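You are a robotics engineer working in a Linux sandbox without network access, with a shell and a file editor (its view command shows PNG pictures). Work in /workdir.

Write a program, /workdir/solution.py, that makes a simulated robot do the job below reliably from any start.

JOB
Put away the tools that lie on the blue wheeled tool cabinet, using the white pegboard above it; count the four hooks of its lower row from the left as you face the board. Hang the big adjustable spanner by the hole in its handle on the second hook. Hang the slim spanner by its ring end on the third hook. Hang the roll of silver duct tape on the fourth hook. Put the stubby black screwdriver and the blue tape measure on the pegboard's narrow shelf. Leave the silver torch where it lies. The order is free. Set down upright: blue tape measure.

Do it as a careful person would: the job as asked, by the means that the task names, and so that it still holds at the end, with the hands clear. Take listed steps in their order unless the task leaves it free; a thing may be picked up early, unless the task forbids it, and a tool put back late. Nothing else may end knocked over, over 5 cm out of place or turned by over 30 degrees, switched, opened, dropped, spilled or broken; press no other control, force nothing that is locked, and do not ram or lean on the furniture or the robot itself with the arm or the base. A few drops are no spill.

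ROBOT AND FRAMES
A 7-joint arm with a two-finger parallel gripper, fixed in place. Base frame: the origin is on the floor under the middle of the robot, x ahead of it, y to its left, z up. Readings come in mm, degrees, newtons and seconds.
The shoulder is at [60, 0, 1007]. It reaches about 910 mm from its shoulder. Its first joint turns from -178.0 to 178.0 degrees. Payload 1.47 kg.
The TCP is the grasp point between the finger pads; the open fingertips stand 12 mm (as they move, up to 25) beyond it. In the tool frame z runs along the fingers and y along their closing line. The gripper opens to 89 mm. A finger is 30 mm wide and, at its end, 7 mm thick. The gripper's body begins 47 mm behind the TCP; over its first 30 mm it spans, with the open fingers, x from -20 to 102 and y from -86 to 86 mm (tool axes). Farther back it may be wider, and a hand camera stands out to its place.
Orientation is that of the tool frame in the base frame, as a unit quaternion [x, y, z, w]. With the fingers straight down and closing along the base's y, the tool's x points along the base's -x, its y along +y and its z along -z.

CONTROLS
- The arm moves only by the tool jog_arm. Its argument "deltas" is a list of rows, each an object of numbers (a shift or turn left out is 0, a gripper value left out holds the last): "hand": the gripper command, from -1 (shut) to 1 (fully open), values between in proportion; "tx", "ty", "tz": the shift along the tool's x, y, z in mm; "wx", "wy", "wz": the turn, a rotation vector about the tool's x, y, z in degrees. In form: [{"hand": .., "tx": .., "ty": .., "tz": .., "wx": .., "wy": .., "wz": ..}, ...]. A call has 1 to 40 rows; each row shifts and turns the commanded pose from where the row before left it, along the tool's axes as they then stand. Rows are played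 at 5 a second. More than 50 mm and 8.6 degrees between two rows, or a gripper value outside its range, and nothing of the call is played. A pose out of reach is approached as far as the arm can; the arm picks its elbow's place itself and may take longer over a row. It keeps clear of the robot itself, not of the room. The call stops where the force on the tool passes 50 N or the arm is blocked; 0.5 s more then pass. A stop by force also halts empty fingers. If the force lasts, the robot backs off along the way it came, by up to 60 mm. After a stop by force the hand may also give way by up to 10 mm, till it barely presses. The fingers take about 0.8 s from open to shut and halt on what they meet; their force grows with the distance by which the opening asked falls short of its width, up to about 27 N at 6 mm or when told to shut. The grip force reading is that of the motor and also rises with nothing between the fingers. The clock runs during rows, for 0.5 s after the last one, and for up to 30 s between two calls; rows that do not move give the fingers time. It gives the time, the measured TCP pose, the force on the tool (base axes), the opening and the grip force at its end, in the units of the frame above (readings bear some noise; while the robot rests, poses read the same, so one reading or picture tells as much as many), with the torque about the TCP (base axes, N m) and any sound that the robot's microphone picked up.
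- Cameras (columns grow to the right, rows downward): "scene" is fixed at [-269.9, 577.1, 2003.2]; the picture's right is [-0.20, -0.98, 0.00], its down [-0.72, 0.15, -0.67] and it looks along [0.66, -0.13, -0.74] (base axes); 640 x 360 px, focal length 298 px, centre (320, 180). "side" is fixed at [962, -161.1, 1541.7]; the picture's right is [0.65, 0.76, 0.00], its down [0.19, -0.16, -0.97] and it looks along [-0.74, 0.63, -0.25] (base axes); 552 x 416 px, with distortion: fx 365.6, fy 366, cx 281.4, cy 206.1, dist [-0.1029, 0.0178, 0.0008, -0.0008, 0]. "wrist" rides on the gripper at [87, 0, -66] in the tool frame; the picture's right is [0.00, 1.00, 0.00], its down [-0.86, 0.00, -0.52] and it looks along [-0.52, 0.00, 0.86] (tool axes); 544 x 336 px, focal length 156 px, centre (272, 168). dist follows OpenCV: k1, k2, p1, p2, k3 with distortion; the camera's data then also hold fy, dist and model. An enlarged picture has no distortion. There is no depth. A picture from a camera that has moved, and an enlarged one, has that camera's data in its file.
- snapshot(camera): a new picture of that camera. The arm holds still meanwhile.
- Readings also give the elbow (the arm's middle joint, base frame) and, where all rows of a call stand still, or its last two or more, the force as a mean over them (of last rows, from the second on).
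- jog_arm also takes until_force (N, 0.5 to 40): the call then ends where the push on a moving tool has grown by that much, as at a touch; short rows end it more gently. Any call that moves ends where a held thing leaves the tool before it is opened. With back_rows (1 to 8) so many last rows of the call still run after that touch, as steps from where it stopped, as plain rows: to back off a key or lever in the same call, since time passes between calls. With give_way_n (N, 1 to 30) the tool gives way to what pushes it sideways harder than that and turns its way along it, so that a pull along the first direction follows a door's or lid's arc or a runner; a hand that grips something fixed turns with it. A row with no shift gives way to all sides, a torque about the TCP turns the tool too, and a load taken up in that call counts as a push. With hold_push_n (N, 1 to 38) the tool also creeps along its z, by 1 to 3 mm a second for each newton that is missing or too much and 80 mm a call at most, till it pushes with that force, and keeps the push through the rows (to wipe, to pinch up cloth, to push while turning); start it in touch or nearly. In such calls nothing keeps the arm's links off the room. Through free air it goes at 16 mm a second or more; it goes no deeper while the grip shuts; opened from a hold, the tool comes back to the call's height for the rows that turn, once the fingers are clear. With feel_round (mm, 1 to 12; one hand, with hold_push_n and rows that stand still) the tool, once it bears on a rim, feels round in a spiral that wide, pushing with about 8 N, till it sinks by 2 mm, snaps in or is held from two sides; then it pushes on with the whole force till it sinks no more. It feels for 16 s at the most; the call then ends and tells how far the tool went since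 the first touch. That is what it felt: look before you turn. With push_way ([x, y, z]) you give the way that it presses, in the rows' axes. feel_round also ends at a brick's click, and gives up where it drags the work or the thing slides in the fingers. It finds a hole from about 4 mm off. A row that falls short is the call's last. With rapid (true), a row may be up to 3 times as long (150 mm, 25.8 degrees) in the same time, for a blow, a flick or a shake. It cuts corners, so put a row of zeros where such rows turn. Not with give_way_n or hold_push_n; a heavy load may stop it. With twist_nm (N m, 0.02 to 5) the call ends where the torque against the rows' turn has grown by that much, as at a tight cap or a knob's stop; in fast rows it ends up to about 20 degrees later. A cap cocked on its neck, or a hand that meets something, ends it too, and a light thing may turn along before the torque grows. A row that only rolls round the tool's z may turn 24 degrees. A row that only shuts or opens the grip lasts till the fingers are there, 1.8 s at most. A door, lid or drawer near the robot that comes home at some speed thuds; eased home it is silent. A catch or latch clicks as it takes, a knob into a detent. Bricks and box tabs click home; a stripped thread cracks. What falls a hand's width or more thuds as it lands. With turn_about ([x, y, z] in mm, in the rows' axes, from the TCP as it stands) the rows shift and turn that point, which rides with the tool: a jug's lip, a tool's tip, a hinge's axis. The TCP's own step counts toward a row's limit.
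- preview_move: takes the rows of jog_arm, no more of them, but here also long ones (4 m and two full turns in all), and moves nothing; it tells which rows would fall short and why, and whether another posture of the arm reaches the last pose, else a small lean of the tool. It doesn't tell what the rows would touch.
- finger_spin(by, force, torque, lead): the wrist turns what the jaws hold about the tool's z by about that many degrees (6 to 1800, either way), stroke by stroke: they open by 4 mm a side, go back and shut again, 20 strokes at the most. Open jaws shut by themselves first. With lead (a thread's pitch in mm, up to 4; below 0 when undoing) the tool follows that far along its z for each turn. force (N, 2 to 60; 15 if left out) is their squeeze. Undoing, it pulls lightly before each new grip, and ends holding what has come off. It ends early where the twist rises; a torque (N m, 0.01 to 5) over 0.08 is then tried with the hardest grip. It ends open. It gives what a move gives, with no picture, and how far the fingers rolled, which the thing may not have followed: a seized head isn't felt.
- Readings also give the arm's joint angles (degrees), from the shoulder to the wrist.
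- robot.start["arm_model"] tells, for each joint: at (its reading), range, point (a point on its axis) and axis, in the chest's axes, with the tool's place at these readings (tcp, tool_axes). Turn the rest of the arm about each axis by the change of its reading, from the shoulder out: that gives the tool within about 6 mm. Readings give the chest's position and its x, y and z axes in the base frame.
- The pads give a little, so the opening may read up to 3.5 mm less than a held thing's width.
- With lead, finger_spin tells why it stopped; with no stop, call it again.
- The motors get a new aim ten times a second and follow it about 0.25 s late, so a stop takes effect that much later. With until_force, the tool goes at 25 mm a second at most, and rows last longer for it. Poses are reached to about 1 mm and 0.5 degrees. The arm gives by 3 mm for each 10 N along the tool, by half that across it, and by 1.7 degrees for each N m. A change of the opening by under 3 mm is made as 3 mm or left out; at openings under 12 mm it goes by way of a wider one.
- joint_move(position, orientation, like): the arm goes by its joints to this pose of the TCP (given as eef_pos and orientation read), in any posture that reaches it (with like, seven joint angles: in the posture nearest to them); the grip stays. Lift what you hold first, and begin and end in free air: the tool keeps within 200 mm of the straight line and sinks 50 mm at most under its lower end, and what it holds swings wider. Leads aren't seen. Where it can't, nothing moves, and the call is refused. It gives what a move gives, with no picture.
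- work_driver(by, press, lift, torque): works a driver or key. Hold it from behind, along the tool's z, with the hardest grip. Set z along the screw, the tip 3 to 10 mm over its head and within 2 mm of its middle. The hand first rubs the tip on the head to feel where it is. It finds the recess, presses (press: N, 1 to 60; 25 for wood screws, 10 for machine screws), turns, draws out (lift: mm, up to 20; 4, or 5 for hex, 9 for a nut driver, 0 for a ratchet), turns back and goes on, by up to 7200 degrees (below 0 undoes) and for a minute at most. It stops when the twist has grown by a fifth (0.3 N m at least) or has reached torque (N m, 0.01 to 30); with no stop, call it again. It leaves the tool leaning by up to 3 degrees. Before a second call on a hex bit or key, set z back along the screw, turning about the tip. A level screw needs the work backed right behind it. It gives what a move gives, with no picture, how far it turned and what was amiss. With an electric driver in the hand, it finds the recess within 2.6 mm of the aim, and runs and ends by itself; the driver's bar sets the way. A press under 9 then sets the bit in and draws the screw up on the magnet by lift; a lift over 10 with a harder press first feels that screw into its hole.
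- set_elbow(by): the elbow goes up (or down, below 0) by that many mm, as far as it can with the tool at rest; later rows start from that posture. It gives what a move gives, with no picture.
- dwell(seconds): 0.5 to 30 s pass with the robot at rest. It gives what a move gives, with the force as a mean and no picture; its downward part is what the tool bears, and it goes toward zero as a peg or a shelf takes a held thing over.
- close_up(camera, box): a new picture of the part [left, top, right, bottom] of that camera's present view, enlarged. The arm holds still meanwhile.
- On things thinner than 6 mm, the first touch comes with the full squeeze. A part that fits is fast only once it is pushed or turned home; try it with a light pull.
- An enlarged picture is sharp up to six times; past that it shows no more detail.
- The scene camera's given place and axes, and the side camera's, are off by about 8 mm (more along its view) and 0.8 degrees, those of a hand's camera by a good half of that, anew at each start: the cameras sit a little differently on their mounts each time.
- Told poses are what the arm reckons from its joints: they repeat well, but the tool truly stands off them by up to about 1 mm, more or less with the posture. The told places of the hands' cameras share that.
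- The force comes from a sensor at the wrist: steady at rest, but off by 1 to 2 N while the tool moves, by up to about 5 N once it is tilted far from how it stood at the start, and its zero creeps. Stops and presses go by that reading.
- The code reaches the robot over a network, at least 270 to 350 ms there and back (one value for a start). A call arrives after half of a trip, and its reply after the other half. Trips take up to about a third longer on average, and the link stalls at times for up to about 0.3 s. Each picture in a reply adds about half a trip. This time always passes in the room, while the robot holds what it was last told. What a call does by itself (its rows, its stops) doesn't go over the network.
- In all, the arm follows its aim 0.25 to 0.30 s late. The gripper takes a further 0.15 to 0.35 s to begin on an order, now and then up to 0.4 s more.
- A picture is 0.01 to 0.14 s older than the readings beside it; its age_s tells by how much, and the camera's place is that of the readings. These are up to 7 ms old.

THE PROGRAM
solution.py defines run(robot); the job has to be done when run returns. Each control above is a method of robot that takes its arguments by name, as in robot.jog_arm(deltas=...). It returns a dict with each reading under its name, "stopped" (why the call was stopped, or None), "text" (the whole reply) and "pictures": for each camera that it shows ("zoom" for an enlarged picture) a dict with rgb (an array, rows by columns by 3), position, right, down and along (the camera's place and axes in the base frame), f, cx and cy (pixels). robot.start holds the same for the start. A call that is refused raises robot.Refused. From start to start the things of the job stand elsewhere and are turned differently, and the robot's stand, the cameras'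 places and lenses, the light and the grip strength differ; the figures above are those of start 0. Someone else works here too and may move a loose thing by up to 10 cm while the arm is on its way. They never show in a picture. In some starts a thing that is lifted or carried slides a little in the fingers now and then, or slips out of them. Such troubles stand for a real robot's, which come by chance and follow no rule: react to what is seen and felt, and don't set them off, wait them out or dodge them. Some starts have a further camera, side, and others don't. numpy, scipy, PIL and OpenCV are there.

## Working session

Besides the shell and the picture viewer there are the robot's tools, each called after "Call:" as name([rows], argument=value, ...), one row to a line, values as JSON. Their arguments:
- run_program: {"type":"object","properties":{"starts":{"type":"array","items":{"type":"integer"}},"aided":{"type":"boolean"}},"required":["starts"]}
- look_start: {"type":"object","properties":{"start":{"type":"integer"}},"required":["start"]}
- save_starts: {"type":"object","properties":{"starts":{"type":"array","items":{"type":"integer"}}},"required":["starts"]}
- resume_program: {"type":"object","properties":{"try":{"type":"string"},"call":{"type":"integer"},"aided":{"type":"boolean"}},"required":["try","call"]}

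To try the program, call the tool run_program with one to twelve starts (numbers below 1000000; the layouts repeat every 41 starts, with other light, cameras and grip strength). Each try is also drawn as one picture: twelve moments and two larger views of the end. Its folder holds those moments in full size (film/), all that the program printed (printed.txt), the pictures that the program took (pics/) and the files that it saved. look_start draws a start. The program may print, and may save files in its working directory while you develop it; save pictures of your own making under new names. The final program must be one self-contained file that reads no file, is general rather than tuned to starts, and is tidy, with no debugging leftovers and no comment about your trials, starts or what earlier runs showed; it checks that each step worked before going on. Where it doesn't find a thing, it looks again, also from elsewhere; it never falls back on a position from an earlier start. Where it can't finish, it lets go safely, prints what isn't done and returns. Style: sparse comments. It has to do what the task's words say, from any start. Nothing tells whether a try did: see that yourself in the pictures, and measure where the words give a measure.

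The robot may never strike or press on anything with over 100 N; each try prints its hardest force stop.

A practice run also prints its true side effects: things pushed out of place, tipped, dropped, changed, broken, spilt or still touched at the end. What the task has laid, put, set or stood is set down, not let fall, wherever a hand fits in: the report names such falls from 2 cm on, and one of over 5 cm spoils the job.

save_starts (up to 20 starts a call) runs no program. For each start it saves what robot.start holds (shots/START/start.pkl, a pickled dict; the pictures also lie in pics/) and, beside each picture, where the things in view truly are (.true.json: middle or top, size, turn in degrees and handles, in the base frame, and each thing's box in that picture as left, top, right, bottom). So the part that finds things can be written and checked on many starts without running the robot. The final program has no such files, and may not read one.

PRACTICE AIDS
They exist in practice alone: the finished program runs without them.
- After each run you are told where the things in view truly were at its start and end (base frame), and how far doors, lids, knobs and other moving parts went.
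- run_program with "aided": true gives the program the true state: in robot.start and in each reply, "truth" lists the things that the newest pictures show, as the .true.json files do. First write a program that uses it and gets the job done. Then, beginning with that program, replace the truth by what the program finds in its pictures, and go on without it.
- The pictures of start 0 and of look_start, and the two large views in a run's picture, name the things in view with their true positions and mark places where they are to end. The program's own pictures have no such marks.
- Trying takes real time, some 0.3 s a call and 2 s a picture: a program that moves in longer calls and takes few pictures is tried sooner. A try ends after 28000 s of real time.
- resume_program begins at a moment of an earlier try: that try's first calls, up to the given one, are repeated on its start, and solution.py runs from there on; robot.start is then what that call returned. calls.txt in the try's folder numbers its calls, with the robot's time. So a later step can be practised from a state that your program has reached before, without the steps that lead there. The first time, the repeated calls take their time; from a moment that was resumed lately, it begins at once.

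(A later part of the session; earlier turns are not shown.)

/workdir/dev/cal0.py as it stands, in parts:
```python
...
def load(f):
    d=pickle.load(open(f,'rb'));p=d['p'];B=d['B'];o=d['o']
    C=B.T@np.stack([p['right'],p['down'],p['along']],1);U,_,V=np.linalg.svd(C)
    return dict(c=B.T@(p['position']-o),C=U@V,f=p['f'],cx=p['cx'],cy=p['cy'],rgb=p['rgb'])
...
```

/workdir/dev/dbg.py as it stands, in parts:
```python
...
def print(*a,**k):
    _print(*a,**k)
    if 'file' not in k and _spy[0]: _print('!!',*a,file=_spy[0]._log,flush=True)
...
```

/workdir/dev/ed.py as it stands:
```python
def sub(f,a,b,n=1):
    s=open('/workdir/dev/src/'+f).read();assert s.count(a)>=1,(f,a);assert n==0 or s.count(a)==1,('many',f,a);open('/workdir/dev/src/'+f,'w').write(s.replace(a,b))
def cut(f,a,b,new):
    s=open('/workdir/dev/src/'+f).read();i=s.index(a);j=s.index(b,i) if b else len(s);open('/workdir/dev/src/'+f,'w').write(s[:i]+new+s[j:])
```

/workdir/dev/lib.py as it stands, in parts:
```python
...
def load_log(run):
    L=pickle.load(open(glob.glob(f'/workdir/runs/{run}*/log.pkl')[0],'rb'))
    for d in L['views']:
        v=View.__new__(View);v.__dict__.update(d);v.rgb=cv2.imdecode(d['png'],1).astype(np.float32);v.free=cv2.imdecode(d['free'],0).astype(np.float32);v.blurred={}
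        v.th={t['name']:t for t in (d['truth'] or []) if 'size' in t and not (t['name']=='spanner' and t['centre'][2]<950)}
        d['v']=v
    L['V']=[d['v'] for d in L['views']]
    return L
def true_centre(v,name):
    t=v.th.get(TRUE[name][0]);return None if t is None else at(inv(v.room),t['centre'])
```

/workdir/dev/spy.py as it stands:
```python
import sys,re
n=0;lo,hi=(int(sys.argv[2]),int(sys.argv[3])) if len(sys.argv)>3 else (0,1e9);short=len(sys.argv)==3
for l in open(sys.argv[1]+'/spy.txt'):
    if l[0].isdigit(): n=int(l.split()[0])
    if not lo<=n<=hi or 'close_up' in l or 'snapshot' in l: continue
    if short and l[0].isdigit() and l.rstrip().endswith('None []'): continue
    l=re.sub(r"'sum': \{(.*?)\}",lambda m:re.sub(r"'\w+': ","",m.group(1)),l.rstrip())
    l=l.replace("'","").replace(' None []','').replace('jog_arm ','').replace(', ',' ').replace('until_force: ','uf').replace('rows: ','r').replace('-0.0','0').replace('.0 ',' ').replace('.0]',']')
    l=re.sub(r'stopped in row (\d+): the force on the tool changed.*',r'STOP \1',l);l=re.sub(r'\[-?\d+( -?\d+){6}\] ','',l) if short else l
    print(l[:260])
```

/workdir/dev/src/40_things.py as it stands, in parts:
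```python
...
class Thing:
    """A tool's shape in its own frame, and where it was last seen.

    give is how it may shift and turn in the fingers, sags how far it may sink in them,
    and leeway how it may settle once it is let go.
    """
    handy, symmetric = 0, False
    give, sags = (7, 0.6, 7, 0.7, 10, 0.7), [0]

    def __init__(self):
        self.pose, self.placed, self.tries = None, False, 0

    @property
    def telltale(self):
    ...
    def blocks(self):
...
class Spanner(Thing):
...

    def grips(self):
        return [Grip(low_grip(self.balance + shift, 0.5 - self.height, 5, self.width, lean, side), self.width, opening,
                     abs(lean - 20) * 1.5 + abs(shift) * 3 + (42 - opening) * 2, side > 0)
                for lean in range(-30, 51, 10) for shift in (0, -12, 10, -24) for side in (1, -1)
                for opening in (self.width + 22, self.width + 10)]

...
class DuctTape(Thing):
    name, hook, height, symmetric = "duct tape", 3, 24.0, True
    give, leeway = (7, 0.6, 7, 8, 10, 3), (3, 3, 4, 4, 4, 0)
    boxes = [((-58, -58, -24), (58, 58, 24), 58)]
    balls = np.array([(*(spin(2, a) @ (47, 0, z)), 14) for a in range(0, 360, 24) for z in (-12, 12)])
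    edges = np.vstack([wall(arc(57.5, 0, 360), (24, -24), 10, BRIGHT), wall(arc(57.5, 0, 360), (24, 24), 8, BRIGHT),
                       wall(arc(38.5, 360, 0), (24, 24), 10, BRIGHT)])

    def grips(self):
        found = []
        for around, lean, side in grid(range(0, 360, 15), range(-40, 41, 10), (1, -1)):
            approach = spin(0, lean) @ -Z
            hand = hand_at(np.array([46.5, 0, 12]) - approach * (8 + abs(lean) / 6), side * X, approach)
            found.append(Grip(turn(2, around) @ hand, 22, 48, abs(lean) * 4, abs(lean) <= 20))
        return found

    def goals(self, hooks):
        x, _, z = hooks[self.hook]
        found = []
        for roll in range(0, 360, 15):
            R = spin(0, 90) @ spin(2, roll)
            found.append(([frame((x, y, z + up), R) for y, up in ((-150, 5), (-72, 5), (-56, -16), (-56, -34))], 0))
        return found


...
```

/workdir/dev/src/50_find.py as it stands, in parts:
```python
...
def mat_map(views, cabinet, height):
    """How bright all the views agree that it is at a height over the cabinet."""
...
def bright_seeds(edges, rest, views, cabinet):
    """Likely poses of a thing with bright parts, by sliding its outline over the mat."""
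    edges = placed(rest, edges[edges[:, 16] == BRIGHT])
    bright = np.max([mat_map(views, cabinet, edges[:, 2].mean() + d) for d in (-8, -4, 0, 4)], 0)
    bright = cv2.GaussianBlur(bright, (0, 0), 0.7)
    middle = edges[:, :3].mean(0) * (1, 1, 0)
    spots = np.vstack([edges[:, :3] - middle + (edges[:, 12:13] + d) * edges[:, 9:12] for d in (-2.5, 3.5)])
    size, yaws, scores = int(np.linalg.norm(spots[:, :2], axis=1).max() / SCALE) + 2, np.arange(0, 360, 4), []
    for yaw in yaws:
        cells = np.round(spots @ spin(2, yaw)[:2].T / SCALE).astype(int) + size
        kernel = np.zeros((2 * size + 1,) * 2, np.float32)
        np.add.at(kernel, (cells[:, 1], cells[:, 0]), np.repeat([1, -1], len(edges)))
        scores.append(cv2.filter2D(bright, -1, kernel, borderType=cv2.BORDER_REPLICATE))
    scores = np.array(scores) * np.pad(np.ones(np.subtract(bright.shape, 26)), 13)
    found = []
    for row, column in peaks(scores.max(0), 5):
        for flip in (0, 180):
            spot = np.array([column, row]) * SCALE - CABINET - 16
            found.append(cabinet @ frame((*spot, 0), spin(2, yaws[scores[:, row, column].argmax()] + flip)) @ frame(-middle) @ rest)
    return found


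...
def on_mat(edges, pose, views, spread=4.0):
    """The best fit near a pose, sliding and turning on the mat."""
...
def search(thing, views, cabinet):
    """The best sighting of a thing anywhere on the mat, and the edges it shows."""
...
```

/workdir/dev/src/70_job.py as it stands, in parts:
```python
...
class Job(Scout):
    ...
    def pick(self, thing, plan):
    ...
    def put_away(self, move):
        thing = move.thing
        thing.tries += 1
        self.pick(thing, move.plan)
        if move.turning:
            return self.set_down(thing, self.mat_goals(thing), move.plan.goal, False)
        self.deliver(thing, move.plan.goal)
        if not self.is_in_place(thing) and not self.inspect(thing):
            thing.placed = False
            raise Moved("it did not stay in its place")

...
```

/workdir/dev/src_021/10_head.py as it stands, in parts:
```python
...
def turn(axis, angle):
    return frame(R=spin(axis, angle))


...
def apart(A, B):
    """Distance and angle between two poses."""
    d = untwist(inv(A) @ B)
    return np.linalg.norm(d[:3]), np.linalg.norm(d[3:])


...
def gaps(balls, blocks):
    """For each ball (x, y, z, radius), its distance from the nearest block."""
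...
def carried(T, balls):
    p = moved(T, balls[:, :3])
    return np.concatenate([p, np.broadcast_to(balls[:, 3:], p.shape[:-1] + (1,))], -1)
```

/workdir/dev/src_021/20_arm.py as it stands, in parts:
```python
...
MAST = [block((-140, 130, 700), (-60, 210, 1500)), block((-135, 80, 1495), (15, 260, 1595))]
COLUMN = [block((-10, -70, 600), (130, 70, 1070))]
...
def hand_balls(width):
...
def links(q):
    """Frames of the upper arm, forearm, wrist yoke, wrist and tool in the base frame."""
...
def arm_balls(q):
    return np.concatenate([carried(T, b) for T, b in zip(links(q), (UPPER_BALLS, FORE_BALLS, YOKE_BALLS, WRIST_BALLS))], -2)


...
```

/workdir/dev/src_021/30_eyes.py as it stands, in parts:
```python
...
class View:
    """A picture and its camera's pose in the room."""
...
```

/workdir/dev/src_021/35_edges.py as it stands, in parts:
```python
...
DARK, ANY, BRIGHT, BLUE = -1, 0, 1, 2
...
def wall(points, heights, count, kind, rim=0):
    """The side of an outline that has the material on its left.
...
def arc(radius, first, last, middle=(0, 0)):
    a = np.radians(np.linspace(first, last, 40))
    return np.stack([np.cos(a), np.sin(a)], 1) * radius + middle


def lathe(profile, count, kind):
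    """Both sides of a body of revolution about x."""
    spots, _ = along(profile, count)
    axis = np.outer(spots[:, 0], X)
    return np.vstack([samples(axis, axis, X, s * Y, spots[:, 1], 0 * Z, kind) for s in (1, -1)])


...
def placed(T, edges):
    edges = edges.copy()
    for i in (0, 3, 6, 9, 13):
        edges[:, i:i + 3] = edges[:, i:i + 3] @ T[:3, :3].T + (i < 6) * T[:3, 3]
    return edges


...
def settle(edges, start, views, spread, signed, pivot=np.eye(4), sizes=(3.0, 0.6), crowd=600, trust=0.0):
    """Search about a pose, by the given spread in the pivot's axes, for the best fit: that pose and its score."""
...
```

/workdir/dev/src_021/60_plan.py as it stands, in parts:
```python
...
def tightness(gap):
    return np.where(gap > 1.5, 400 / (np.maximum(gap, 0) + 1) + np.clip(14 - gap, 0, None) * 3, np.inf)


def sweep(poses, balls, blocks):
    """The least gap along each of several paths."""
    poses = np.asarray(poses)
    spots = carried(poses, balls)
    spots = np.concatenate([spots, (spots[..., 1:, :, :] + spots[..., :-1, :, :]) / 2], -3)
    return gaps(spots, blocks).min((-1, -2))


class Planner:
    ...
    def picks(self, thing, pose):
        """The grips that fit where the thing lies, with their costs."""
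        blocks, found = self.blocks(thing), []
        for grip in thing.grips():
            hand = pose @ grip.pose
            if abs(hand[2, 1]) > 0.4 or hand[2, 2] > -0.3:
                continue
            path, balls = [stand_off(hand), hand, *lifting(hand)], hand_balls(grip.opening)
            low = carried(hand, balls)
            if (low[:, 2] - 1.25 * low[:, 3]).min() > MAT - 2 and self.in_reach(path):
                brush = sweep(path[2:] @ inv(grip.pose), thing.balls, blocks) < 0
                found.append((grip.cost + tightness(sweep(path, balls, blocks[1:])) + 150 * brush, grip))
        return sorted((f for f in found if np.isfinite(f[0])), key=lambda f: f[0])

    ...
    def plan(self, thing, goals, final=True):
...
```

View /workdir/view/m.png

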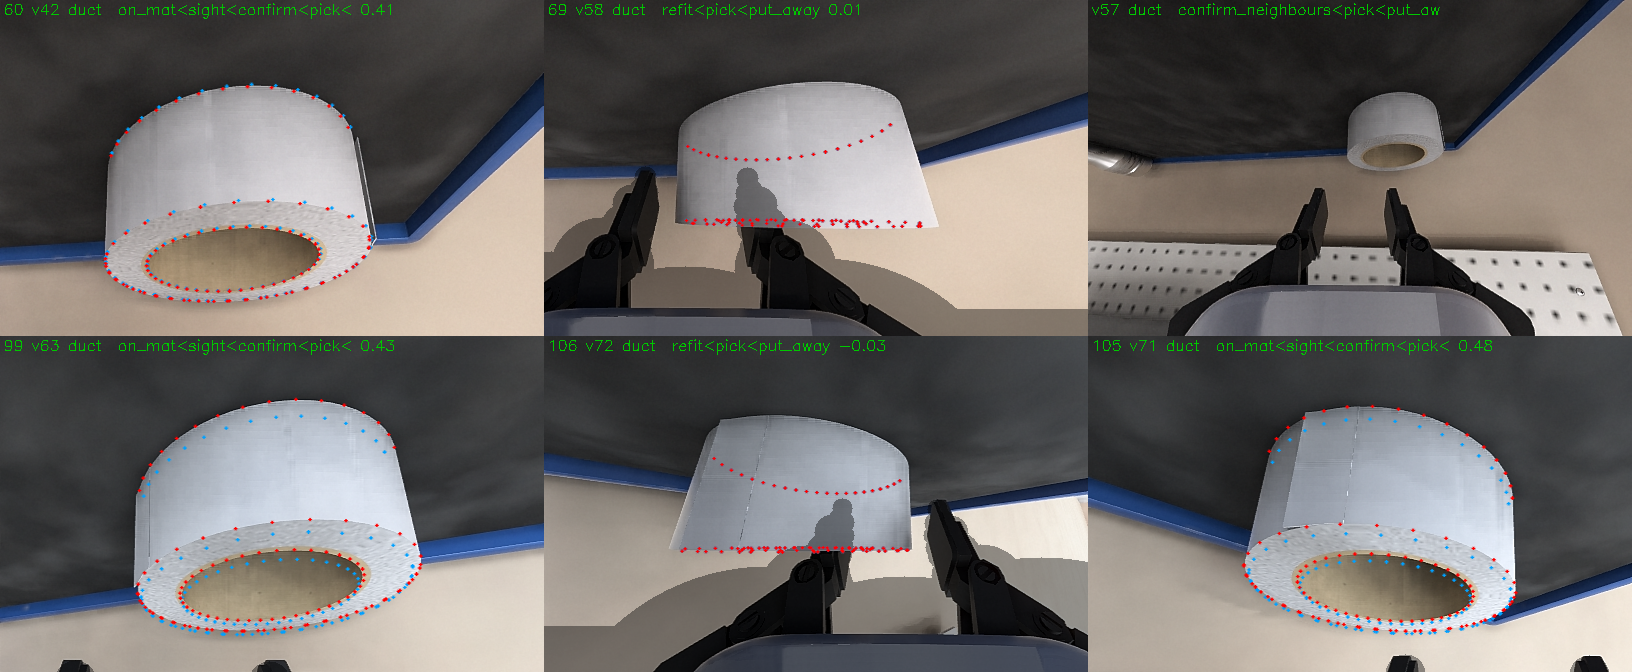

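```bash
cd /workdir/dev; cat > t_duct.py <<'E'
exec(open('/workdir/dev/lib.py').read())
cache='/tmp/duct.pkl'
if not os.path.exists(cache):
    D=[]
    for run in sorted(sum([glob.glob(f'/workdir/runs/{r}*') for r in '019,020,021'.split(',')],[])):
        L=load_log(os.path.basename(run));last=None;n={}
        for f in L['fits']:
            if f['where'][0]!='duct tape' or len(f['views'])!=1 or 'survey' in f['where'][1]: continue
            v=L['V'][f['views'][0]]
            if v.id==last: continue
            last=v.id
            w=[k for k in('confirm_neighbours','confirm','check_hold','inspect','is_in_place','pick') if k in f['where'][1].split('<')][0]
            n[w]=n.get(w,0)+1
            if n[w]>2: continue
            D.append((os.path.basename(run),w,{k:x for k,x in v.__dict__.items() if k not in('v','blurred')},f['start'],f['pose'],f['score'],true_centre(v,'duct tape')))
    pickle.dump(D,open(cache,'wb'))
D=pickle.load(open(cache,'rb'))
def gate(e,f): e=e.copy();e[:,13:16]=f;return e
old=np.vstack([wall(arc(57.5, 0, 360), (24, -24), 10, BRIGHT), wall(arc(57.5, 0, 360), (24, 24), 8, BRIGHT),wall(arc(38.5, 360, 0), (24, 24), 10, BRIGHT)])
vert=lambda n,k:placed(turn(1,90),lathe([(-22,57.5),(22,57.5)],n,k))
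M={'old':old,
 'a':np.vstack([wall(arc(57.5, 0, 360), (-24, 24), 12, BRIGHT),wall(arc(38.5, 360, 0), (24, 24), 10, BRIGHT,1),vert(2,BRIGHT)]),
 'b':np.vstack([wall(arc(57.5, 0, 360), (-24, 24), 12, BRIGHT),gate(wall(arc(38.5, 360, 0), (24, 24), 10, BRIGHT),Z),vert(2,ANY)]),
 'c':np.vstack([wall(arc(57.5, 0, 360), (-24, 24), 12, BRIGHT),gate(wall(arc(38.5, 360, 0), (24, 24), 10, BRIGHT),Z),gate(wall(arc(57.5, 0,360), (24, 24), 4, BRIGHT),Z),vert(2,ANY)]),
}
th=DuctTape()
for name in sys.argv[1:]:
    e=M[name];R={}
    for run,w,d,start,pose,score,c in D:
        v=View.__new__(View);v.__dict__.update(d);v.blurred={}
        if c is None: continue
        if w in('confirm','confirm_neighbours'):
            if np.linalg.norm(start[:3,3]-c)>12: continue
            s=on_mat(e,start,[v],3)
        elif w=='pick': s=settle(e,start,[v],(5,5,0,0,0,0),True,start,trust=0.006)
        elif w=='check_hold': s=settle(e,start,[v],th.give,False,v.tool,trust=0.006)
        else: s=settle(e,start,[v],th.leeway,False,start,trust=0.005)
        R.setdefault(w,[]).append((s.score,np.linalg.norm(s.pose[:3,3]-c),s.sight))
    for w,r in R.items():
        r=np.array(r);print(name,w,len(r),'score',np.percentile(r[:,0],[0,10,50,90]),'err',np.percentile(r[:,1],[50,90,100]),'sight',r[:,2].min().round(2))
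E
python3 t_duct.py old; (python3 t_duct.py a b > /tmp/a.txt & python3 t_duct.py c > /tmp/b.txt; wait); cat /tmp/a.txt /tmp/b.txt
```

```text
old confirm 33 score [0.41 0.45 0.74 0.82] err [1.11 2.35 3.79] sight 0.88
old pick 32 score [-0.03  0.05  0.62  0.73] err [1.17 4.52 7.82] sight 0.5
old check_hold 29 score [0.46 0.53 0.64 0.69] err [1.73 3.11 7.21] sight 0.43
old is_in_place 28 score [0.46 0.52 0.6  0.63] err [1.61 2.64 3.52] sight 0.87
old inspect 32 score [0.52 0.54 0.58 0.62] err [1.33 2.56 3.77] sight 0.99
old confirm_neighbours 18 score [0.48 0.54 0.66 0.75] err [1.   2.08 4.1 ] sight 0.22
a confirm 33 score [0.44 0.46 0.64 0.71] err [1.12 2.19 4.11] sight 0.88
a pick 32 score [0.13 0.17 0.53 0.62] err [1.13 4.07 6.76] sight 0.55
a check_hold 29 score [0.43 0.5  0.53 0.58] err [1.92 3.22 7.21] sight 0.44
a is_in_place 28 score [0.42 0.48 0.52 0.59] err [1.58 3.01 4.05] sight 0.85
a inspect 32 score [0.49 0.53 0.57 0.63] err [1.32 2.52 3.95] sight 0.99
a confirm_neighbours 18 score [0.54 0.57 0.62 0.71] err [1.   2.85 3.28] sight 0.23
b confirm 33 score [0.45 0.47 0.65 0.71] err [1.13 2.18 3.71] sight 0.88
b pick 32 score [0.2  0.28 0.55 0.63] err [1.11 4.89 6.92] sight 0.55
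b check_hold 29 score [0.44 0.5  0.55 0.58] err [1.79 3.07 7.04] sight 0.47
b is_in_place 28 score [0.42 0.48 0.54 0.59] err [1.75 2.96 4.11] sight 0.86
b inspect 32 score [0.5  0.52 0.57 0.63] err [1.35 2.72 4.2 ] sight 0.99
b confirm_neighbours 18 score [0.53 0.6  0.65 0.74] err [0.91 3.29 4.01] sight 0.23
c confirm 33 score [0.43 0.45 0.67 0.74] err [1.11 2.5  3.73] sight 0.87
c pick 32 score [0.19 0.26 0.54 0.63] err [1.17 5.39 6.4 ] sight 0.55
c check_hold 29 score [0.44 0.48 0.51 0.56] err [1.6  2.88 7.57] sight 0.48
c is_in_place 28 score [0.41 0.46 0.52 0.58] err [1.68 3.15 5.26] sight 0.86
c inspect 32 score [0.48 0.5  0.55 0.61] err [1.29 2.44 3.89] sight 0.99
c confirm_neighbours 18 score [0.56 0.59 0.65 0.73] err [1.02 3.09 3.54] sight 0.24
```

```bash
cd /workdir/dev; python3 - <<'E'
s=open('t_duct.py').read()
s=s.replace("th=DuctTape()","""outer=wall(arc(57.5, 0, 360), (-24, 24), 12, BRIGHT)
for r in (40.5,41.5,42.5): M[f'd{r}']=np.vstack([outer,gate(wall(arc(r, 360, 0), (24, 24), 10, BLUE),Z)])
M['e']=np.vstack([outer,gate(wall(arc(41.5, 360, 0), (24, 24), 10, BLUE),Z),vert(1,ANY)])
M['f']=np.vstack([outer,gate(wall(arc(41.5, 360, 0), (24, 24), 8, BLUE),Z),gate(wall(arc(38.5, 360, 0), (24, 24), 6, BRIGHT),Z)])
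M['g']=np.vstack([outer,gate(wall(arc(38.5, 360, 0), (24, 24), 10, BRIGHT),Z)])
th=DuctTape()""")
open('t_duct.py','w').write(s)
E
(python3 t_duct.py d40.5 d41.5 d42.5 > /tmp/a.txt & python3 t_duct.py e f g > /tmp/b.txt; wait); cat /tmp/a.txt /tmp/b.txt
```

```text
d40.5 confirm 33 score [0.58 0.6  0.71 0.76] err [1.23 2.46 3.97] sight 0.88
d40.5 pick 32 score [0.22 0.35 0.67 0.72] err [1.26 2.43 4.1 ] sight 0.51
d40.5 check_hold 29 score [0.4  0.57 0.66 0.69] err [1.57 2.48 7.24] sight 0.45
d40.5 is_in_place 28 score [0.45 0.48 0.56 0.61] err [1.46 2.8  3.6 ] sight 0.85
d40.5 inspect 32 score [0.5  0.53 0.57 0.61] err [1.33 2.68 3.71] sight 0.99
d40.5 confirm_neighbours 18 score [0.52 0.54 0.6  0.68] err [1.31 2.74 4.02] sight 0.21
d41.5 confirm 33 score [0.59 0.6  0.71 0.75] err [1.18 2.5  3.73] sight 0.88
d41.5 pick 32 score [0.22 0.34 0.66 0.71] err [1.07 2.44 4.08] sight 0.49
d41.5 check_hold 29 score [0.4  0.55 0.66 0.69] err [1.47 2.65 8.63] sight 0.46
d41.5 is_in_place 28 score [0.45 0.47 0.55 0.6 ] err [1.47 2.55 3.91] sight 0.85
d41.5 inspect 32 score [0.5  0.52 0.55 0.59] err [1.33 2.44 4.06] sight 0.99
d41.5 confirm_neighbours 18 score [0.5  0.51 0.58 0.66] err [1.   2.2  4.07] sight 0.22
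d42.5 confirm 33 score [0.47 0.54 0.57 0.63] err [1.1  2.69 3.47] sight 0.87
d42.5 pick 32 score [0.22 0.34 0.54 0.58] err [1.15 2.63 4.17] sight 0.51
d42.5 check_hold 29 score [0.36 0.52 0.6  0.66] err [1.55 3.24 7.14] sight 0.46
d42.5 is_in_place 28 score [0.39 0.42 0.47 0.51] err [1.61 3.04 4.14] sight 0.85
d42.5 inspect 32 score [0.38 0.42 0.47 0.5 ] err [1.67 4.07 5.97] sight 0.99
d42.5 confirm_neighbours 18 score [0.47 0.47 0.55 0.62] err [1.15 2.34 3.83] sight 0.21
e confirm 33 score [0.53 0.55 0.64 0.69] err [1.17 2.5  3.67] sight 0.87
e pick 32 score [0.21 0.32 0.59 0.64] err [1.08 2.84 6.16] sight 0.53
e check_hold 29 score [0.39 0.5  0.57 0.61] err [1.38 2.9  7.84] sight 0.48
e is_in_place 28 score [0.41 0.44 0.5  0.55] err [1.47 2.52 3.7 ] sight 0.87
e inspect 32 score [0.47 0.5  0.52 0.58] err [1.32 2.43 4.02] sight 0.99
e confirm_neighbours 18 score [0.53 0.53 0.56 0.67] err [1.08 2.8  3.1 ] sight 0.23
f confirm 33 score [0.57 0.58 0.72 0.76] err [1.1  2.4  3.76] sight 0.88
f pick 32 score [0.21 0.33 0.66 0.72] err [1.02 2.28 4.18] sight 0.49
f check_hold 29 score [0.43 0.57 0.64 0.7 ] err [1.41 3.11 6.77] sight 0.45
f is_in_place 28 score [0.49 0.53 0.6  0.65] err [1.52 2.49 4.19] sight 0.86
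f inspect 32 score [0.56 0.57 0.6  0.63] err [1.52 2.58 4.08] sight 0.99
f confirm_neighbours 18 score [0.55 0.56 0.64 0.69] err [1.04 2.16 3.92] sight 0.21
g confirm 33 score [0.52 0.56 0.76 0.82] err [1.12 2.33 3.88] sight 0.87
g pick 32 score [0.22 0.35 0.68 0.76] err [1.05 2.34 4.17] sight 0.49
g check_hold 29 score [0.51 0.57 0.7  0.75] err [1.49 2.68 7.09] sight 0.44
g is_in_place 28 score [0.47 0.54 0.61 0.67] err [1.68 3.1  4.16] sight 0.85
g inspect 32 score [0.57 0.58 0.63 0.66] err [1.31 2.42 4.07] sight 0.99
g confirm_neighbours 18 score [0.57 0.58 0.71 0.78] err [0.99 2.12 4.17] sight 0.2
```

```bash
cd /workdir/dev; python3 - <<'E'
s=open('t_duct.py').read()
s=s.replace("th=DuctTape()","""M['h']=np.vstack([outer,wall(arc(38.5, 360, 0), (24, 24), 10, BRIGHT,1)])
th=DuctTape()""")
open('t_duct.py','w').write(s)
E
python3 t_duct.py h; python3 spy.py ../runs/021_start21 s | grep -nE "^(!!|# move)|body|short" | cut -c1-200 | head -60
```

```text
h confirm 33 score [0.52 0.55 0.76 0.82] err [1.1  2.3  3.89] sight 0.88
h pick 32 score [0.15 0.23 0.68 0.76] err [1.14 2.45 4.21] sight 0.49
h check_hold 29 score [0.51 0.6  0.7  0.74] err [1.44 2.92 6.95] sight 0.44
h is_in_place 28 score [0.47 0.55 0.61 0.68] err [1.57 2.67 3.58] sight 0.85
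h inspect 32 score [0.57 0.59 0.62 0.67] err [1.37 2.51 4.04] sight 0.99
h confirm_neighbours 18 score [0.57 0.58 0.71 0.78] err [0.96 2.12 4.05] sight 0.2
8:# move screwdriver 303  grip z [-0.77 0 -0.64] w 35 62 goal [-20 -37 1244] 13s
9:27 travel<pick {r4 -98.3 -62.2 6.5 7.6 -9.8 5.3} -> 73.8 [351.6 -353.4 1099.9] F [-1.1 0 0] w 62 None ["out of reach approached as far as the arm can: row 3 (row 3: the arm would meet the robots bod
10:28 travel<pick {r9 -23.5 -63.5 13.4 1.2 -4.7 5.7} -> 77 [236.2 -356.8 1118.1] F [-0.6 0.1 0.3] w 62 None ["out of reach approached as far as the arm can: row 6 (row 6: the arm would meet the robots
11:29 travel<pick {r12 -109 96.2 -71 -19.7 2.7 18.4} -> 81 [429.2 -385.4 1034.3] F [-0.9 -0.2 -0.1] w 62 None ["out of reach approached as far as the arm can: row 10 (row 10: the arm would meet the ro
12:30 travel<pick {r10 2.6 -140.2 15.1 10.4 -8.7 -19.4} -> 84.5 [381.4 -369.1 1081.1] F [-0.6 -0.1 -0.2] w 62 None ["out of reach approached as far as the arm can: row 6 (row 6: the arm would meet the
13:31 travel<pick {r8 13.2 -69.2 0.4 -0.2 -3.1 -27.1} -> 88.2 [435.3 -392.5 1076.7] F [-0.4 -0.1 -0.3] w 62 None ["out of reach approached as far as the arm can: row 4 (row 4: the arm would meet the r
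14:32 travel<pick {r8 -4.5 -122.9 38.9 10.6 0.4 -12.8} -> 90.6 [435.3 -400 1067.9] F [-0.4 0.1 -0.4] w 62 None ["out of reach approached as far as the arm can: row 4 (row 4: the arm would meet the rob
15:33 travel<pick {r12 5.8 -144.4 51.2 7.5 -2.8 -19.1} -> 94.4 [253 -353.4 1101.6] F [-0.5 -0.4 -0.2] w 62 None ["out of reach approached as far as the arm can: row 11 (row 11: the arm would meet the 
16:34 travel<pick {r4 -60 32.9 -33.8 -9 0.6 2.0} -> 96.5 [289.2 -350 1112.3] F [-0.5 -0.2 -0.3] w 62 None ["out of reach approached as far as the arm can: row 2 (row 2: the arm would meet the robots b
17:35 travel<pick {r6 -59.7 -14.1 -17.4 -3.7 -1.8 -0.9} -> 99.3 [283.5 -337 1106.5] F [-0.6 -0.1 -0.3] w 62 None ["out of reach approached as far as the arm can: row 5 (row 5: the arm would meet the r
18:36 travel<pick {r2 -64 -6.9 -24.9 0.3 -3.5 7.4} -> 101.3 [304.6 -358.5 1079.7] F [-0.9 0.3 0] w 62 None ["out of reach approached as far as the arm can: row 2 (row 2: the arm would meet the robots 
19:37 travel<pick {r3 -28.2 -7.9 -16.8 -0.5 1.5 4.6} -> 103.6 [316.5 -364 1085.5] F [-1 0 -0.3] w 62 None ["out of reach approached as far as the arm can: row 3 (row 3: the arm would meet the robots b
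20:38 travel<pick {r5 -23.9 -16.3 -11.8 -1.5 1 0.1} -> 106.3 [346.9 -362.6 1086.4] F [-0.6 -0.2 -0.2] w 62 None ["out of reach approached as far as the arm can: row 4 (row 4: the arm would meet the ro
21:39 travel<pick {r3 -19.3 -43.4 1.1 2.6 0.2 -0.6} -> 108.3 [345.9 -364.3 1088.9] F [-0.9 0.2 -0.3] w 62 None ["out of reach approached as far as the arm can: row 2 (row 2: the arm would meet the rob
22:!! screwdriver: the arm does not get there
23:# move screwdriver 303  grip z [-0.77 0 -0.64] w 35 62 goal [-20 -37 1244] 5s
24:41 travel<pick {r2 -18.8 -42.9 3.8 3.4 4 -3.2} -> 112.8 [345.8 -364.3 1088.9] F [-0.7 0.3 0] w 62 None ["out of reach approached as far as the arm can: row 1 (row 1: the arm would meet the robots b
25:42 travel<pick {r5 -19.2 -43.8 3.9 4.5 3.6 -3.2} -> 115.8 [326.8 -355.3 1086.9] F [-1.1 0.4 -0.3] w 62 None ["out of reach approached as far as the arm can: row 4 (row 4: the arm would meet the rob
26:43 travel<pick {r5 -30.5 -30.6 -7.8 -2.6 -7.4 -4.5} -> 118.2 [281.1 -352.7 1087] F [-1.1 -0.3 -0.1] w 62 None ["out of reach approached as far as the arm can: row 4 (row 4: the arm would meet the r
27:44 travel<pick {r7 -48.2 -10 -21.1 -5.5 -5.7 -6.5} -> 121.4 [286.4 -347.9 1091.3] F [-0.8 -0.4 -0.3] w 62 None ["out of reach approached as far as the arm can: row 6 (row 6: the arm would meet the 
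28:45 travel<pick {r4 -49.6 -3.1 -21.8 -1.2 -0.9 5.2} -> 124.3 [326.2 -362.7 1085.8] F [-1 0.3 0.1] w 62 None ["out of reach approached as far as the arm can: row 3 (row 3: the arm would meet the robo
29:46 travel<pick {r5 -17.8 -34.6 -5.6 0.4 2.2 2.5} -> 126.6 [286.9 -363.6 1081.6] F [-0.8 -0.5 -0.1] w 62 None ["out of reach approached as far as the arm can: row 4 (row 4: the arm would meet the ro
30:47 travel<pick {r9 -35.4 -6.6 -9.8 -5.2 0.2 2.4} -> 130.1 [278 -366.9 1082.8] F [-1 -0.3 0.2] w 62 None ["out of reach approached as far as the arm can: row 8 (row 8: the arm would meet the robots 
31:48 travel<pick {r3 -33.6 21.9 -22.2 -5.4 4.8 4.0} -> 132 [309.2 -361.4 1087.1] F [-0.8 -0.3 0.1] w 62 None ["out of reach approached as far as the arm can: row 2 (row 2: the arm would meet the robo
32:49 travel<pick {r1 -28.6 -10.2 -9.5 -1.4 1.2 -3.7} -> 133.8 [309 -361.3 1087.2] F [-1 0 -0.2] w 62 None ["out of reach approached as far as the arm can: row 1 (row 1: the arm would meet the robots 
33:50 travel<pick {r5 -22.4 -22.2 -12.5 -1.6 1 -3.8} -> 136.2 [299.8 -357.4 1084.2] F [-0.4 -0.3 0] w 62 None ["out of reach approached as far as the arm can: row 4 (row 4: the arm would meet the robo
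34:51 travel<pick {r5 -34.1 -1.1 -23 -3.5 -2.5 4.5} -> 138.8 [325.6 -356.5 1100.2] F [-1 -0.3 -0.6] w 62 None ["out of reach approached as far as the arm can: row 4 (row 4: the arm would meet the robo
35:52 travel<pick {r7 -42.2 -23.4 -0.3 1.4 -2.3 -0.8} -> 141.4 [316.8 -360 1092.5] F [-0.8 -0.4 -0.4] w 62 None ["out of reach approached as far as the arm can: row 5 (row 5: the arm would meet the ro
36:53 travel<pick {r5 -29.5 -13 -14 -4.2 -5.4 -9.2} -> 143.8 [339.6 -359.8 1094.2] F [-0.7 0 -0.6] w 62 None ["out of reach approached as far as the arm can: row 3 (row 3: the arm would meet the robot
37:54 travel<pick {r8 -36.1 -30.1 -8.3 -1.8 -7.2 -11.6} -> 147.1 [387.7 -363.7 1072.2] F [-1.4 0 -0.7] w 62 None ["out of reach approached as far as the arm can: row 5 (row 5: the arm would meet the r
38:!! screwdriver: the arm does not get there
39:# move screwdriver 303  grip z [-0.77 0 -0.64] w 35 62 goal [-20 -37 1244] 5s
40:56 travel<pick {r6 -11.5 -101.5 13.1 7.4 -11.5 -21.5} -> 152.3 [331.6 -350.5 1131.5] F [-0.9 -0.2 -0.3] w 62 None ["out of reach approached as far as the arm can: row 4 (row 4: the arm would meet t
41:57 travel<pick {r7 -65 -24.9 -1.9 0.5 -4.4 -6.8} -> 154.9 [413.3 -349.3 1101] F [-1.2 -0.1 -0.6] w 62 None ["out of reach approached as far as the arm can: row 4 (row 4: the arm would meet the robo
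42:58 travel<pick {r7 -40.1 -121.9 4.1 17.4 -1.6 -15.6} -> 157.9 [371 -362.1 1077.3] F [-1.5 -0.2 -0.2] w 62 None ["out of reach approached as far as the arm can: row 6 (row 6: the arm would meet the 
43:59 travel<pick {r4 -0.7 -77.4 -1 6.8 0.2 -6.8} -> 160.3 [316.8 -345.2 1106.8] F [-1.1 0 -0.1] w 62 None ["out of reach approached as far as the arm can: row 3 (row 3: the arm would meet the robots 
44:60 travel<pick {r5 -46 -36.8 -0.8 2.9 0.2 5.1} -> 162.8 [309.6 -362.7 1083] F [-1 -0.1 -0.5] w 62 None ["out of reach approached as far as the arm can: row 4 (row 4: the arm would meet the robots b
45:61 travel<pick {r7 -24.7 -20.5 -10.1 -4 -1.2 2.0} -> 166.2 [277.3 -360.3 1080.1] F [-0.8 -0.4 -0.1] w 62 None ["out of reach approached as far as the arm can: row 6 (row 6: the arm would meet the r
46:62 travel<pick {r5 -37.9 16.7 -28.9 -5.8 1.2 3.5} -> 169.7 [324.5 -365.1 1087.6] F [-0.8 -0.1 -0.2] w 62 None ["out of reach approached as far as the arm can: row 4 (row 4: the arm would meet the r
47:63 travel<pick {r5 -20.7 -28.1 -8.1 -1.7 0.2 -1.6} -> 172.5 [314.4 -349.5 1117.9] F [-1.1 -0.2 -0.2] w 62 None ["out of reach approached as far as the arm can: row 4 (row 4: the arm would meet the 
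48:64 travel<pick {r7 -57.5 -40.7 7.7 -0.1 -7 2.4} -> 174.9 [272.3 -349.5 1106.4] F [-0.3 -0.1 -0.3] w 62 None ["out of reach approached as far as the arm can: row 4 (row 4: the arm would meet the rob
49:65 travel<pick {r3 -67.2 6.4 -20.2 -4.5 -0.5 15.9} -> 177.4 [310.3 -361.5 1095.9] F [-0.8 -0.6 -0.1] w 62 None ["out of reach approached as far as the arm can: row 2 (row 2: the arm would meet the 
50:66 travel<pick {r4 -34.3 -12.9 -7 -2.9 -0.7 4.4} -> 179.7 [326.6 -355.8 1083.2] F [-0.9 -0.4 0.2] w 62 None ["out of reach approached as far as the arm can: row 3 (row 3: the arm would meet the rob
51:67 travel<pick {r7 -36.2 -20.4 -16.2 1.9 -0.2 3.2} -> 182.7 [347.2 -364.1 1093.8] F [-0.8 -0.6 0] w 62 None ["out of reach approached as far as the arm can: row 6 (row 6: the arm would meet the rob
52:68 travel<pick {r3 -20.1 -46.4 11 0.3 -3.2 -5.5} -> 185.2 [321.5 -367.5 1081.4] F [-0.6 -0.3 -0.2] w 62 None ["out of reach approached as far as the arm can: row 3 (row 3: the arm would meet the ro
53:69 travel<pick {r3 -16.3 -22.9 -2.8 -1.3 2.6 0.9} -> 187.3 [298.6 -366.7 1088.4] F [-0.6 -0.3 0] w 62 None ["out of reach approached as far as the arm can: row 2 (row 2: the arm would meet the robo
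54:!! screwdriver: the arm does not get there
55:# move screwdriver 303  grip z [-0.77 0 -0.64] w 35 62 goal [-20 -37 1244] 6s
56:71 travel<pick {r8 -39.6 10.7 -9.7 -4.1 1.3 3.0} -> 194.4 [332.9 -349.7 1084.1] F [-1.3 -0.1 -0.5] w 62 None ["out of reach approached as far as the arm can: row 7 (row 7: the arm would meet the ro
57:72 travel<pick {r6 -15.4 -44.9 -12.9 6.8 2.5 -4.2} -> 197 [287.1 -358.1 1086] F [-0.6 -0.4 -0.2] w 62 None ["out of reach approached as far as the arm can: row 4 (row 4: the arm would meet the robo
58:73 travel<pick {r4 -30.7 -1 -25.5 -2.8 5.9 12.0} -> 199.9 [273.7 -349.5 1080.8] F [-1.1 -0.4 0.1] w 62 None ["out of reach approached as far as the arm can: row 3 (row 3: the arm would meet the rob
59:74 travel<pick {r6 -36.4 10.6 -38.9 -3.7 -1.2 9.3} -> 202.6 [238.2 -344.9 1103.5] F [-1.2 -0.2 -0.6] w 62 stopped in row 5: the arm was blocked (arm near the robots body); the commanded pose is now
60:75 travel<pick {r7 -71.7 21 -30.1 -8.2 -3.8 4.4} -> 205.6 [308.3 -354.2 1112.9] F [-0.6 -0.2 -0.2] w 62 None ["out of reach approached as far as the arm can: row 5 (row 5: the arm would meet the ro
61:76 travel<pick {r3 -50.7 -17.1 7.4 2.2 7.1 9.9} -> 207.8 [303.4 -362.3 1091.4] F [-0.7 -0.6 0.3] w 62 None ["out of reach approached as far as the arm can: row 2 (row 2: the arm would meet the robo
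62:77 travel<pick {r7 -33.5 -4.8 -25.6 -3.5 2.9 1.6} -> 210.5 [367.3 -338.8 1133] F [-1.7 0.1 -0.1] w 62 None ["out of reach approached as far as the arm can: row 5 (row 5: the arm would meet the robo
63:78 travel<pick {r4 -55.2 -84.6 14.3 13.6 -1.3 1.3} -> 212.6 [317.7 -351 1098.8] F [-0.8 -0.4 -0.3] w 62 None ["out of reach approached as far as the arm can: row 3 (row 3: the arm would meet the ro
64:79 travel<pick {r5 -38.7 -25.8 -9.8 -0.3 -2.6 3.2} -> 215.2 [369.5 -373.5 1095.2] F [-0.8 -0.3 -0.3] w 62 None ["out of reach approached as far as the arm can: row 4 (row 4: the arm would meet the 
65:80 travel<pick {r3 -4.5 -61.6 26.2 1.3 -0.3 4.1} -> 218.1 [326.7 -369.4 1093.1] F [-0.9 -0.4 0.3] w 62 None ["out of reach approached as far as the arm can: row 2 (row 2: the arm would meet the rob
66:81 travel<pick {r3 -24.6 -24.4 4 -0.9 3.8 4.9} -> 220.5 [340.4 -367.5 1083] F [-0.4 0.2 -0.4] w 62 None ["out of reach approached as far as the arm can: row 2 (row 2: the arm would meet the robots 
67:82 travel<pick {r3 -19.5 -34.8 2.5 1.2 2.1 0.5} -> 222.8 [335.7 -369.5 1087.1] F [-0.9 -0.6 -0.2] w 62 None ["out of reach approached as far as the arm can: row 3 (row 3: the arm would meet the rob
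```

```bash
cd /workdir/dev; cat > t_stuck.py <<'E'
exec(open('/workdir/dev/lib.py').read())
import re
run=sys.argv[1];lo,hi=int(sys.argv[2]),int(sys.argv[3])
for l in open(f'/workdir/runs/{run}/spy.txt'):
    if not l[0].isdigit() or not lo<=int(l.split()[0])<=hi or '->' not in l: continue
    m=re.search(r'-> \S+ (\[.*?\]) (\[.*?\])',l);q=np.array(eval(m.group(2)),float)
    b=arm_balls(q);g=gaps(b,MAST);hb=carried(links(q)[4],hand_balls(62))
    print(l.split()[0],l.split()[1][:14],l.split()[2],m.group(1),q.astype(int),'elbow',links(q)[1][:3,3].round(),'mast',g.min().round(),g.argmin(),'col',gaps(b[12:],COLUMN).min().round(),gaps(hb,COLUMN).min().round(),'BODY' if 'body' in l else '')
E
python3 t_stuck.py 021_start21 22 36;python3 t_stuck.py 021_start21 84 104; grep -m1 -E "^27 " ../runs/021_start21/spy.txt | cut -c200-900; grep -c "meet the robot" ../runs/0{19,20,21}*/spy.txt | grep -v ":0"
```

```text
24 set_width<pick jog_arm [-131.3, -418.4, 1242.6] [  31   13  -14   61  147  -81 -116] elbow [ 166.   49. 1281.] mast 131.0 0 col 386.0 360.0 
25 travel<pick jog_arm [163.4, -152.4, 1358.9] [   7   -5  -30   88  112  -28 -105] elbow [  83.  -24. 1303.] mast 117.0 0 col 342.0 397.0 
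26 travel<pick jog_arm [334.9, -320.8, 1161.9] [-38 -45 -29 143  32  32 -72] elbow [ -93.   88. 1247.] mast -41.0 2 col 156.0 250.0 
27 travel<pick jog_arm [351.6, -353.4, 1099.9] [-40 -45 -37 146  30  42 -78] elbow [ -96.   90. 1244.] mast -38.0 2 col 137.0 221.0 BODY
28 travel<pick jog_arm [236.2, -356.8, 1118.1] [-34 -46 -29 144  30  52 -73] elbow [-103.   79. 1244.] mast -35.0 2 col 153.0 199.0 BODY
29 travel<pick jog_arm [429.2, -385.4, 1034.3] [-49 -41 -41 152  34  33 -70] elbow [ -72.  100. 1254.] mast -27.0 3 col 99.0 220.0 BODY
30 travel<pick jog_arm [381.4, -369.1, 1081.1] [-48 -42 -36 147  35  43 -57] elbow [ -73.  102. 1253.] mast -29.0 2 col 125.0 229.0 BODY
31 travel<pick jog_arm [435.3, -392.5, 1076.7] [-54 -40 -35 143  23  44 -64] elbow [ -56.  108. 1259.] mast -35.0 3 col 148.0 248.0 BODY
32 travel<pick jog_arm [435.3, -400.0, 1067.9] [-53 -40 -38 144  27  47 -62] elbow [ -60.  106. 1258.] mast -34.0 3 col 139.0 240.0 BODY
33 travel<pick jog_arm [253.0, -353.4, 1101.6] [-40 -44 -25 146  30  48 -65] elbow [ -84.   92. 1251.] mast -42.0 2 col 144.0 204.0 BODY
34 travel<pick jog_arm [289.2, -350.0, 1112.3] [-42 -44 -27 145  31  46 -66] elbow [ -82.   96. 1250.] mast -41.0 2 col 147.0 218.0 BODY
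35 travel<pick jog_arm [283.5, -337.0, 1106.5] [-45 -44 -21 148  36  39 -76] elbow [ -72.  106. 1252.] mast -36.0 2 col 131.0 211.0 BODY
36 travel<pick jog_arm [304.6, -358.5, 1079.7] [-53 -42 -20 149  35  46 -76] elbow [ -50.  116. 1258.] mast -33.0 3 col 126.0 200.0 BODY
84 travel<pick jog_arm [343.6, -360.3, 1084.6] [-51 -42 -26 147  30  43 -75] elbow [ -59.  111. 1256.] mast -29.0 3 col 136.0 216.0 BODY
85 set_width<pick jog_arm [343.9, -360.3, 1084.7] [-51 -42 -26 147  30  43 -75] elbow [ -59.  111. 1256.] mast -29.0 3 col 136.0 216.0 
86 travel<pick jog_arm [285.1, -344.1, 1092.3] [-52 -43 -12 148  25  40 -74] elbow [ -49.  121. 1256.] mast -32.0 3 col 141.0 205.0 BODY
87 travel<pick jog_arm [345.8, -351.2, 1129.6] [-56 -42 -16 142  22  43 -76] elbow [ -41.  123. 1259.] mast -39.0 3 col 170.0 229.0 BODY
88 travel<pick jog_arm [306.3, -360.3, 1096.0] [-52 -43 -20 146  30  48 -75] elbow [ -55.  118. 1255.] mast -33.0 3 col 144.0 203.0 BODY
89 travel<pick jog_arm [328.3, -362.3, 1080.1] [-52 -42 -25 148  36  46 -73] elbow [ -56.  113. 1257.] mast -31.0 3 col 127.0 210.0 BODY
90 travel<pick jog_arm [366.7, -361.9, 1105.9] [-54 -41 -27 145  38  45 -71] elbow [ -52.  113. 1259.] mast -34.0 3 col 137.0 233.0 BODY
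91 travel<pick jog_arm [283.2, -352.0, 1080.9] [-51 -43 -18 149  35  44 -68] elbow [ -55.  117. 1255.] mast -30.0 3 col 127.0 201.0 BODY
92 travel<pick jog_arm [374.7, -356.4, 1104.8] [-56 -41 -21 146  31  39 -77] elbow [ -42.  118. 1260.] mast -37.0 3 col 141.0 229.0 BODY
93 travel<pick jog_arm [320.0, -363.3, 1095.0] [-54 -42 -21 145  31  49 -72] elbow [ -49.  118. 1258.] mast -35.0 3 col 147.0 210.0 BODY
94 travel<pick jog_arm [292.5, -341.2, 1099.2] [-54 -43 -14 149  39  40 -69] elbow [ -46.  124. 1256.] mast -37.0 3 col 125.0 207.0 BODY
95 travel<pick jog_arm [295.5, -343.0, 1098.8] [-54 -43 -15 148  38  41 -69] elbow [ -47.  124. 1256.] mast -37.0 3 col 130.0 211.0 BODY
96 travel<pick jog_arm [287.3, -334.8, 1106.1] [-50 -41 -17 146  38  43 -74] elbow [ -51.  108. 1261.] mast -21.0 3 col 139.0 216.0 BODY
97 travel<pick jog_arm [429.3, -367.9, 1081.8] [-57 -38 -30 147  41  36 -75] elbow [ -41.  107. 1266.] mast -33.0 3 col 122.0 238.0 BODY
98 travel<pick jog_arm [428.4, -378.7, 1048.0] [-59 -35 -30 147  38  40 -71] elbow [ -30.   99. 1273.] mast -27.0 3 col 123.0 237.0 BODY
99 travel<pick jog_arm [418.1, -385.7, 1050.4] [-55 -39 -33 148  30  40 -66] elbow [ -50.  107. 1262.] mast -33.0 3 col 122.0 231.0 BODY
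100 set_width<pick jog_arm [418.3, -385.6, 1050.3] [-55 -39 -33 148  30  40 -66] elbow [ -50.  107. 1262.] mast -33.0 3 col 122.0 231.0 
101 travel<pick jog_arm [444.0, -416.6, 1013.9] [-52 -39 -44 149  25  43 -68] elbow [ -64.  100. 1258.] mast -31.0 3 col 115.0 222.0 BODY
102 travel<pick jog_arm [425.4, -395.9, 1042.7] [-48 -43 -45 149  30  41 -70] elbow [ -83.  103. 1247.] mast -35.0 2 col 112.0 223.0 BODY
103 travel<pick jog_arm [318.7, -333.0, 1129.8] [-37 -46 -32 146  35  35 -69] elbow [-100.   86. 1243.] mast -39.0 2 col 138.0 234.0 BODY
104 travel<pick jog_arm [342.5, -361.0, 1089.7] [-45 -44 -31 146  26  43 -66] elbow [ -80.  102. 1249.] mast -40.0 2 col 142.0 222.0 BODY
] w 62.0 None ["out of reach, approached as far as the arm can: row 3 (row 3: the arm would meet the robot's body; short by 33.0 mm and 3.0 degrees)"]
../runs/021_start21/spy.txt:77
```

```bash
cd /workdir/dev; cat > /tmp/e2.py <<'E'
exec(open('/workdir/dev/ed.py').read())
# duct tape outline
cut('40_things.py','    edges = np.vstack([wall(arc(57.5, 0, 360), (24, -24)','\n    def grips','''    edges = np.vstack([wall(arc(57.5, 0, 360), (-24, 24), 12, BRIGHT), wall(arc(38.5, 360, 0), (24, 24), 10, BRIGHT, 1)])
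''')
sub('50_find.py','mat_map(views, cabinet, edges[:, 2].mean() + d)','mat_map(views, cabinet, edges[:, 2:6:3].max(1).mean() + d)')
# balked grips
sub('40_things.py','self.pose, self.placed, self.tries = None, False, 0','self.pose, self.placed, self.tries, self.balked = None, False, 0, []')
sub('40_things.py','''    and leeway how it may settle once it is let go.
''','''    and leeway how it may settle once it is let go. balked lists the hand poses that did not get it.
''')
sub('60_plan.py','''                found.append((grip.cost + tightness(sweep(path, balls, blocks[1:])) + 150 * brush, grip))
''','''                balks = sum(max(apart(hand, T)) < 35 for T in thing.balked)
                found.append((grip.cost + tightness(sweep(path, balls, blocks[1:])) + 150 * brush + 100 * balks, grip))
''')
sub('70_job.py','''        self.pick(thing, move.plan)
''','''        thing.balked.append(thing.pose @ move.plan.grip.pose)
        self.pick(thing, move.plan)
        thing.balked.clear()
''')
E
python3 /tmp/e2.py; python3 t_survey.py 021 2>&1 | tail -15; grep -n "BODY\|" /dev/null; cat t_plan.py; cat t_survey.py
```

```text
Still running in the background as job /tmp/bash_jobs.1000/b853bb15e2d6 (pid 7821).
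```

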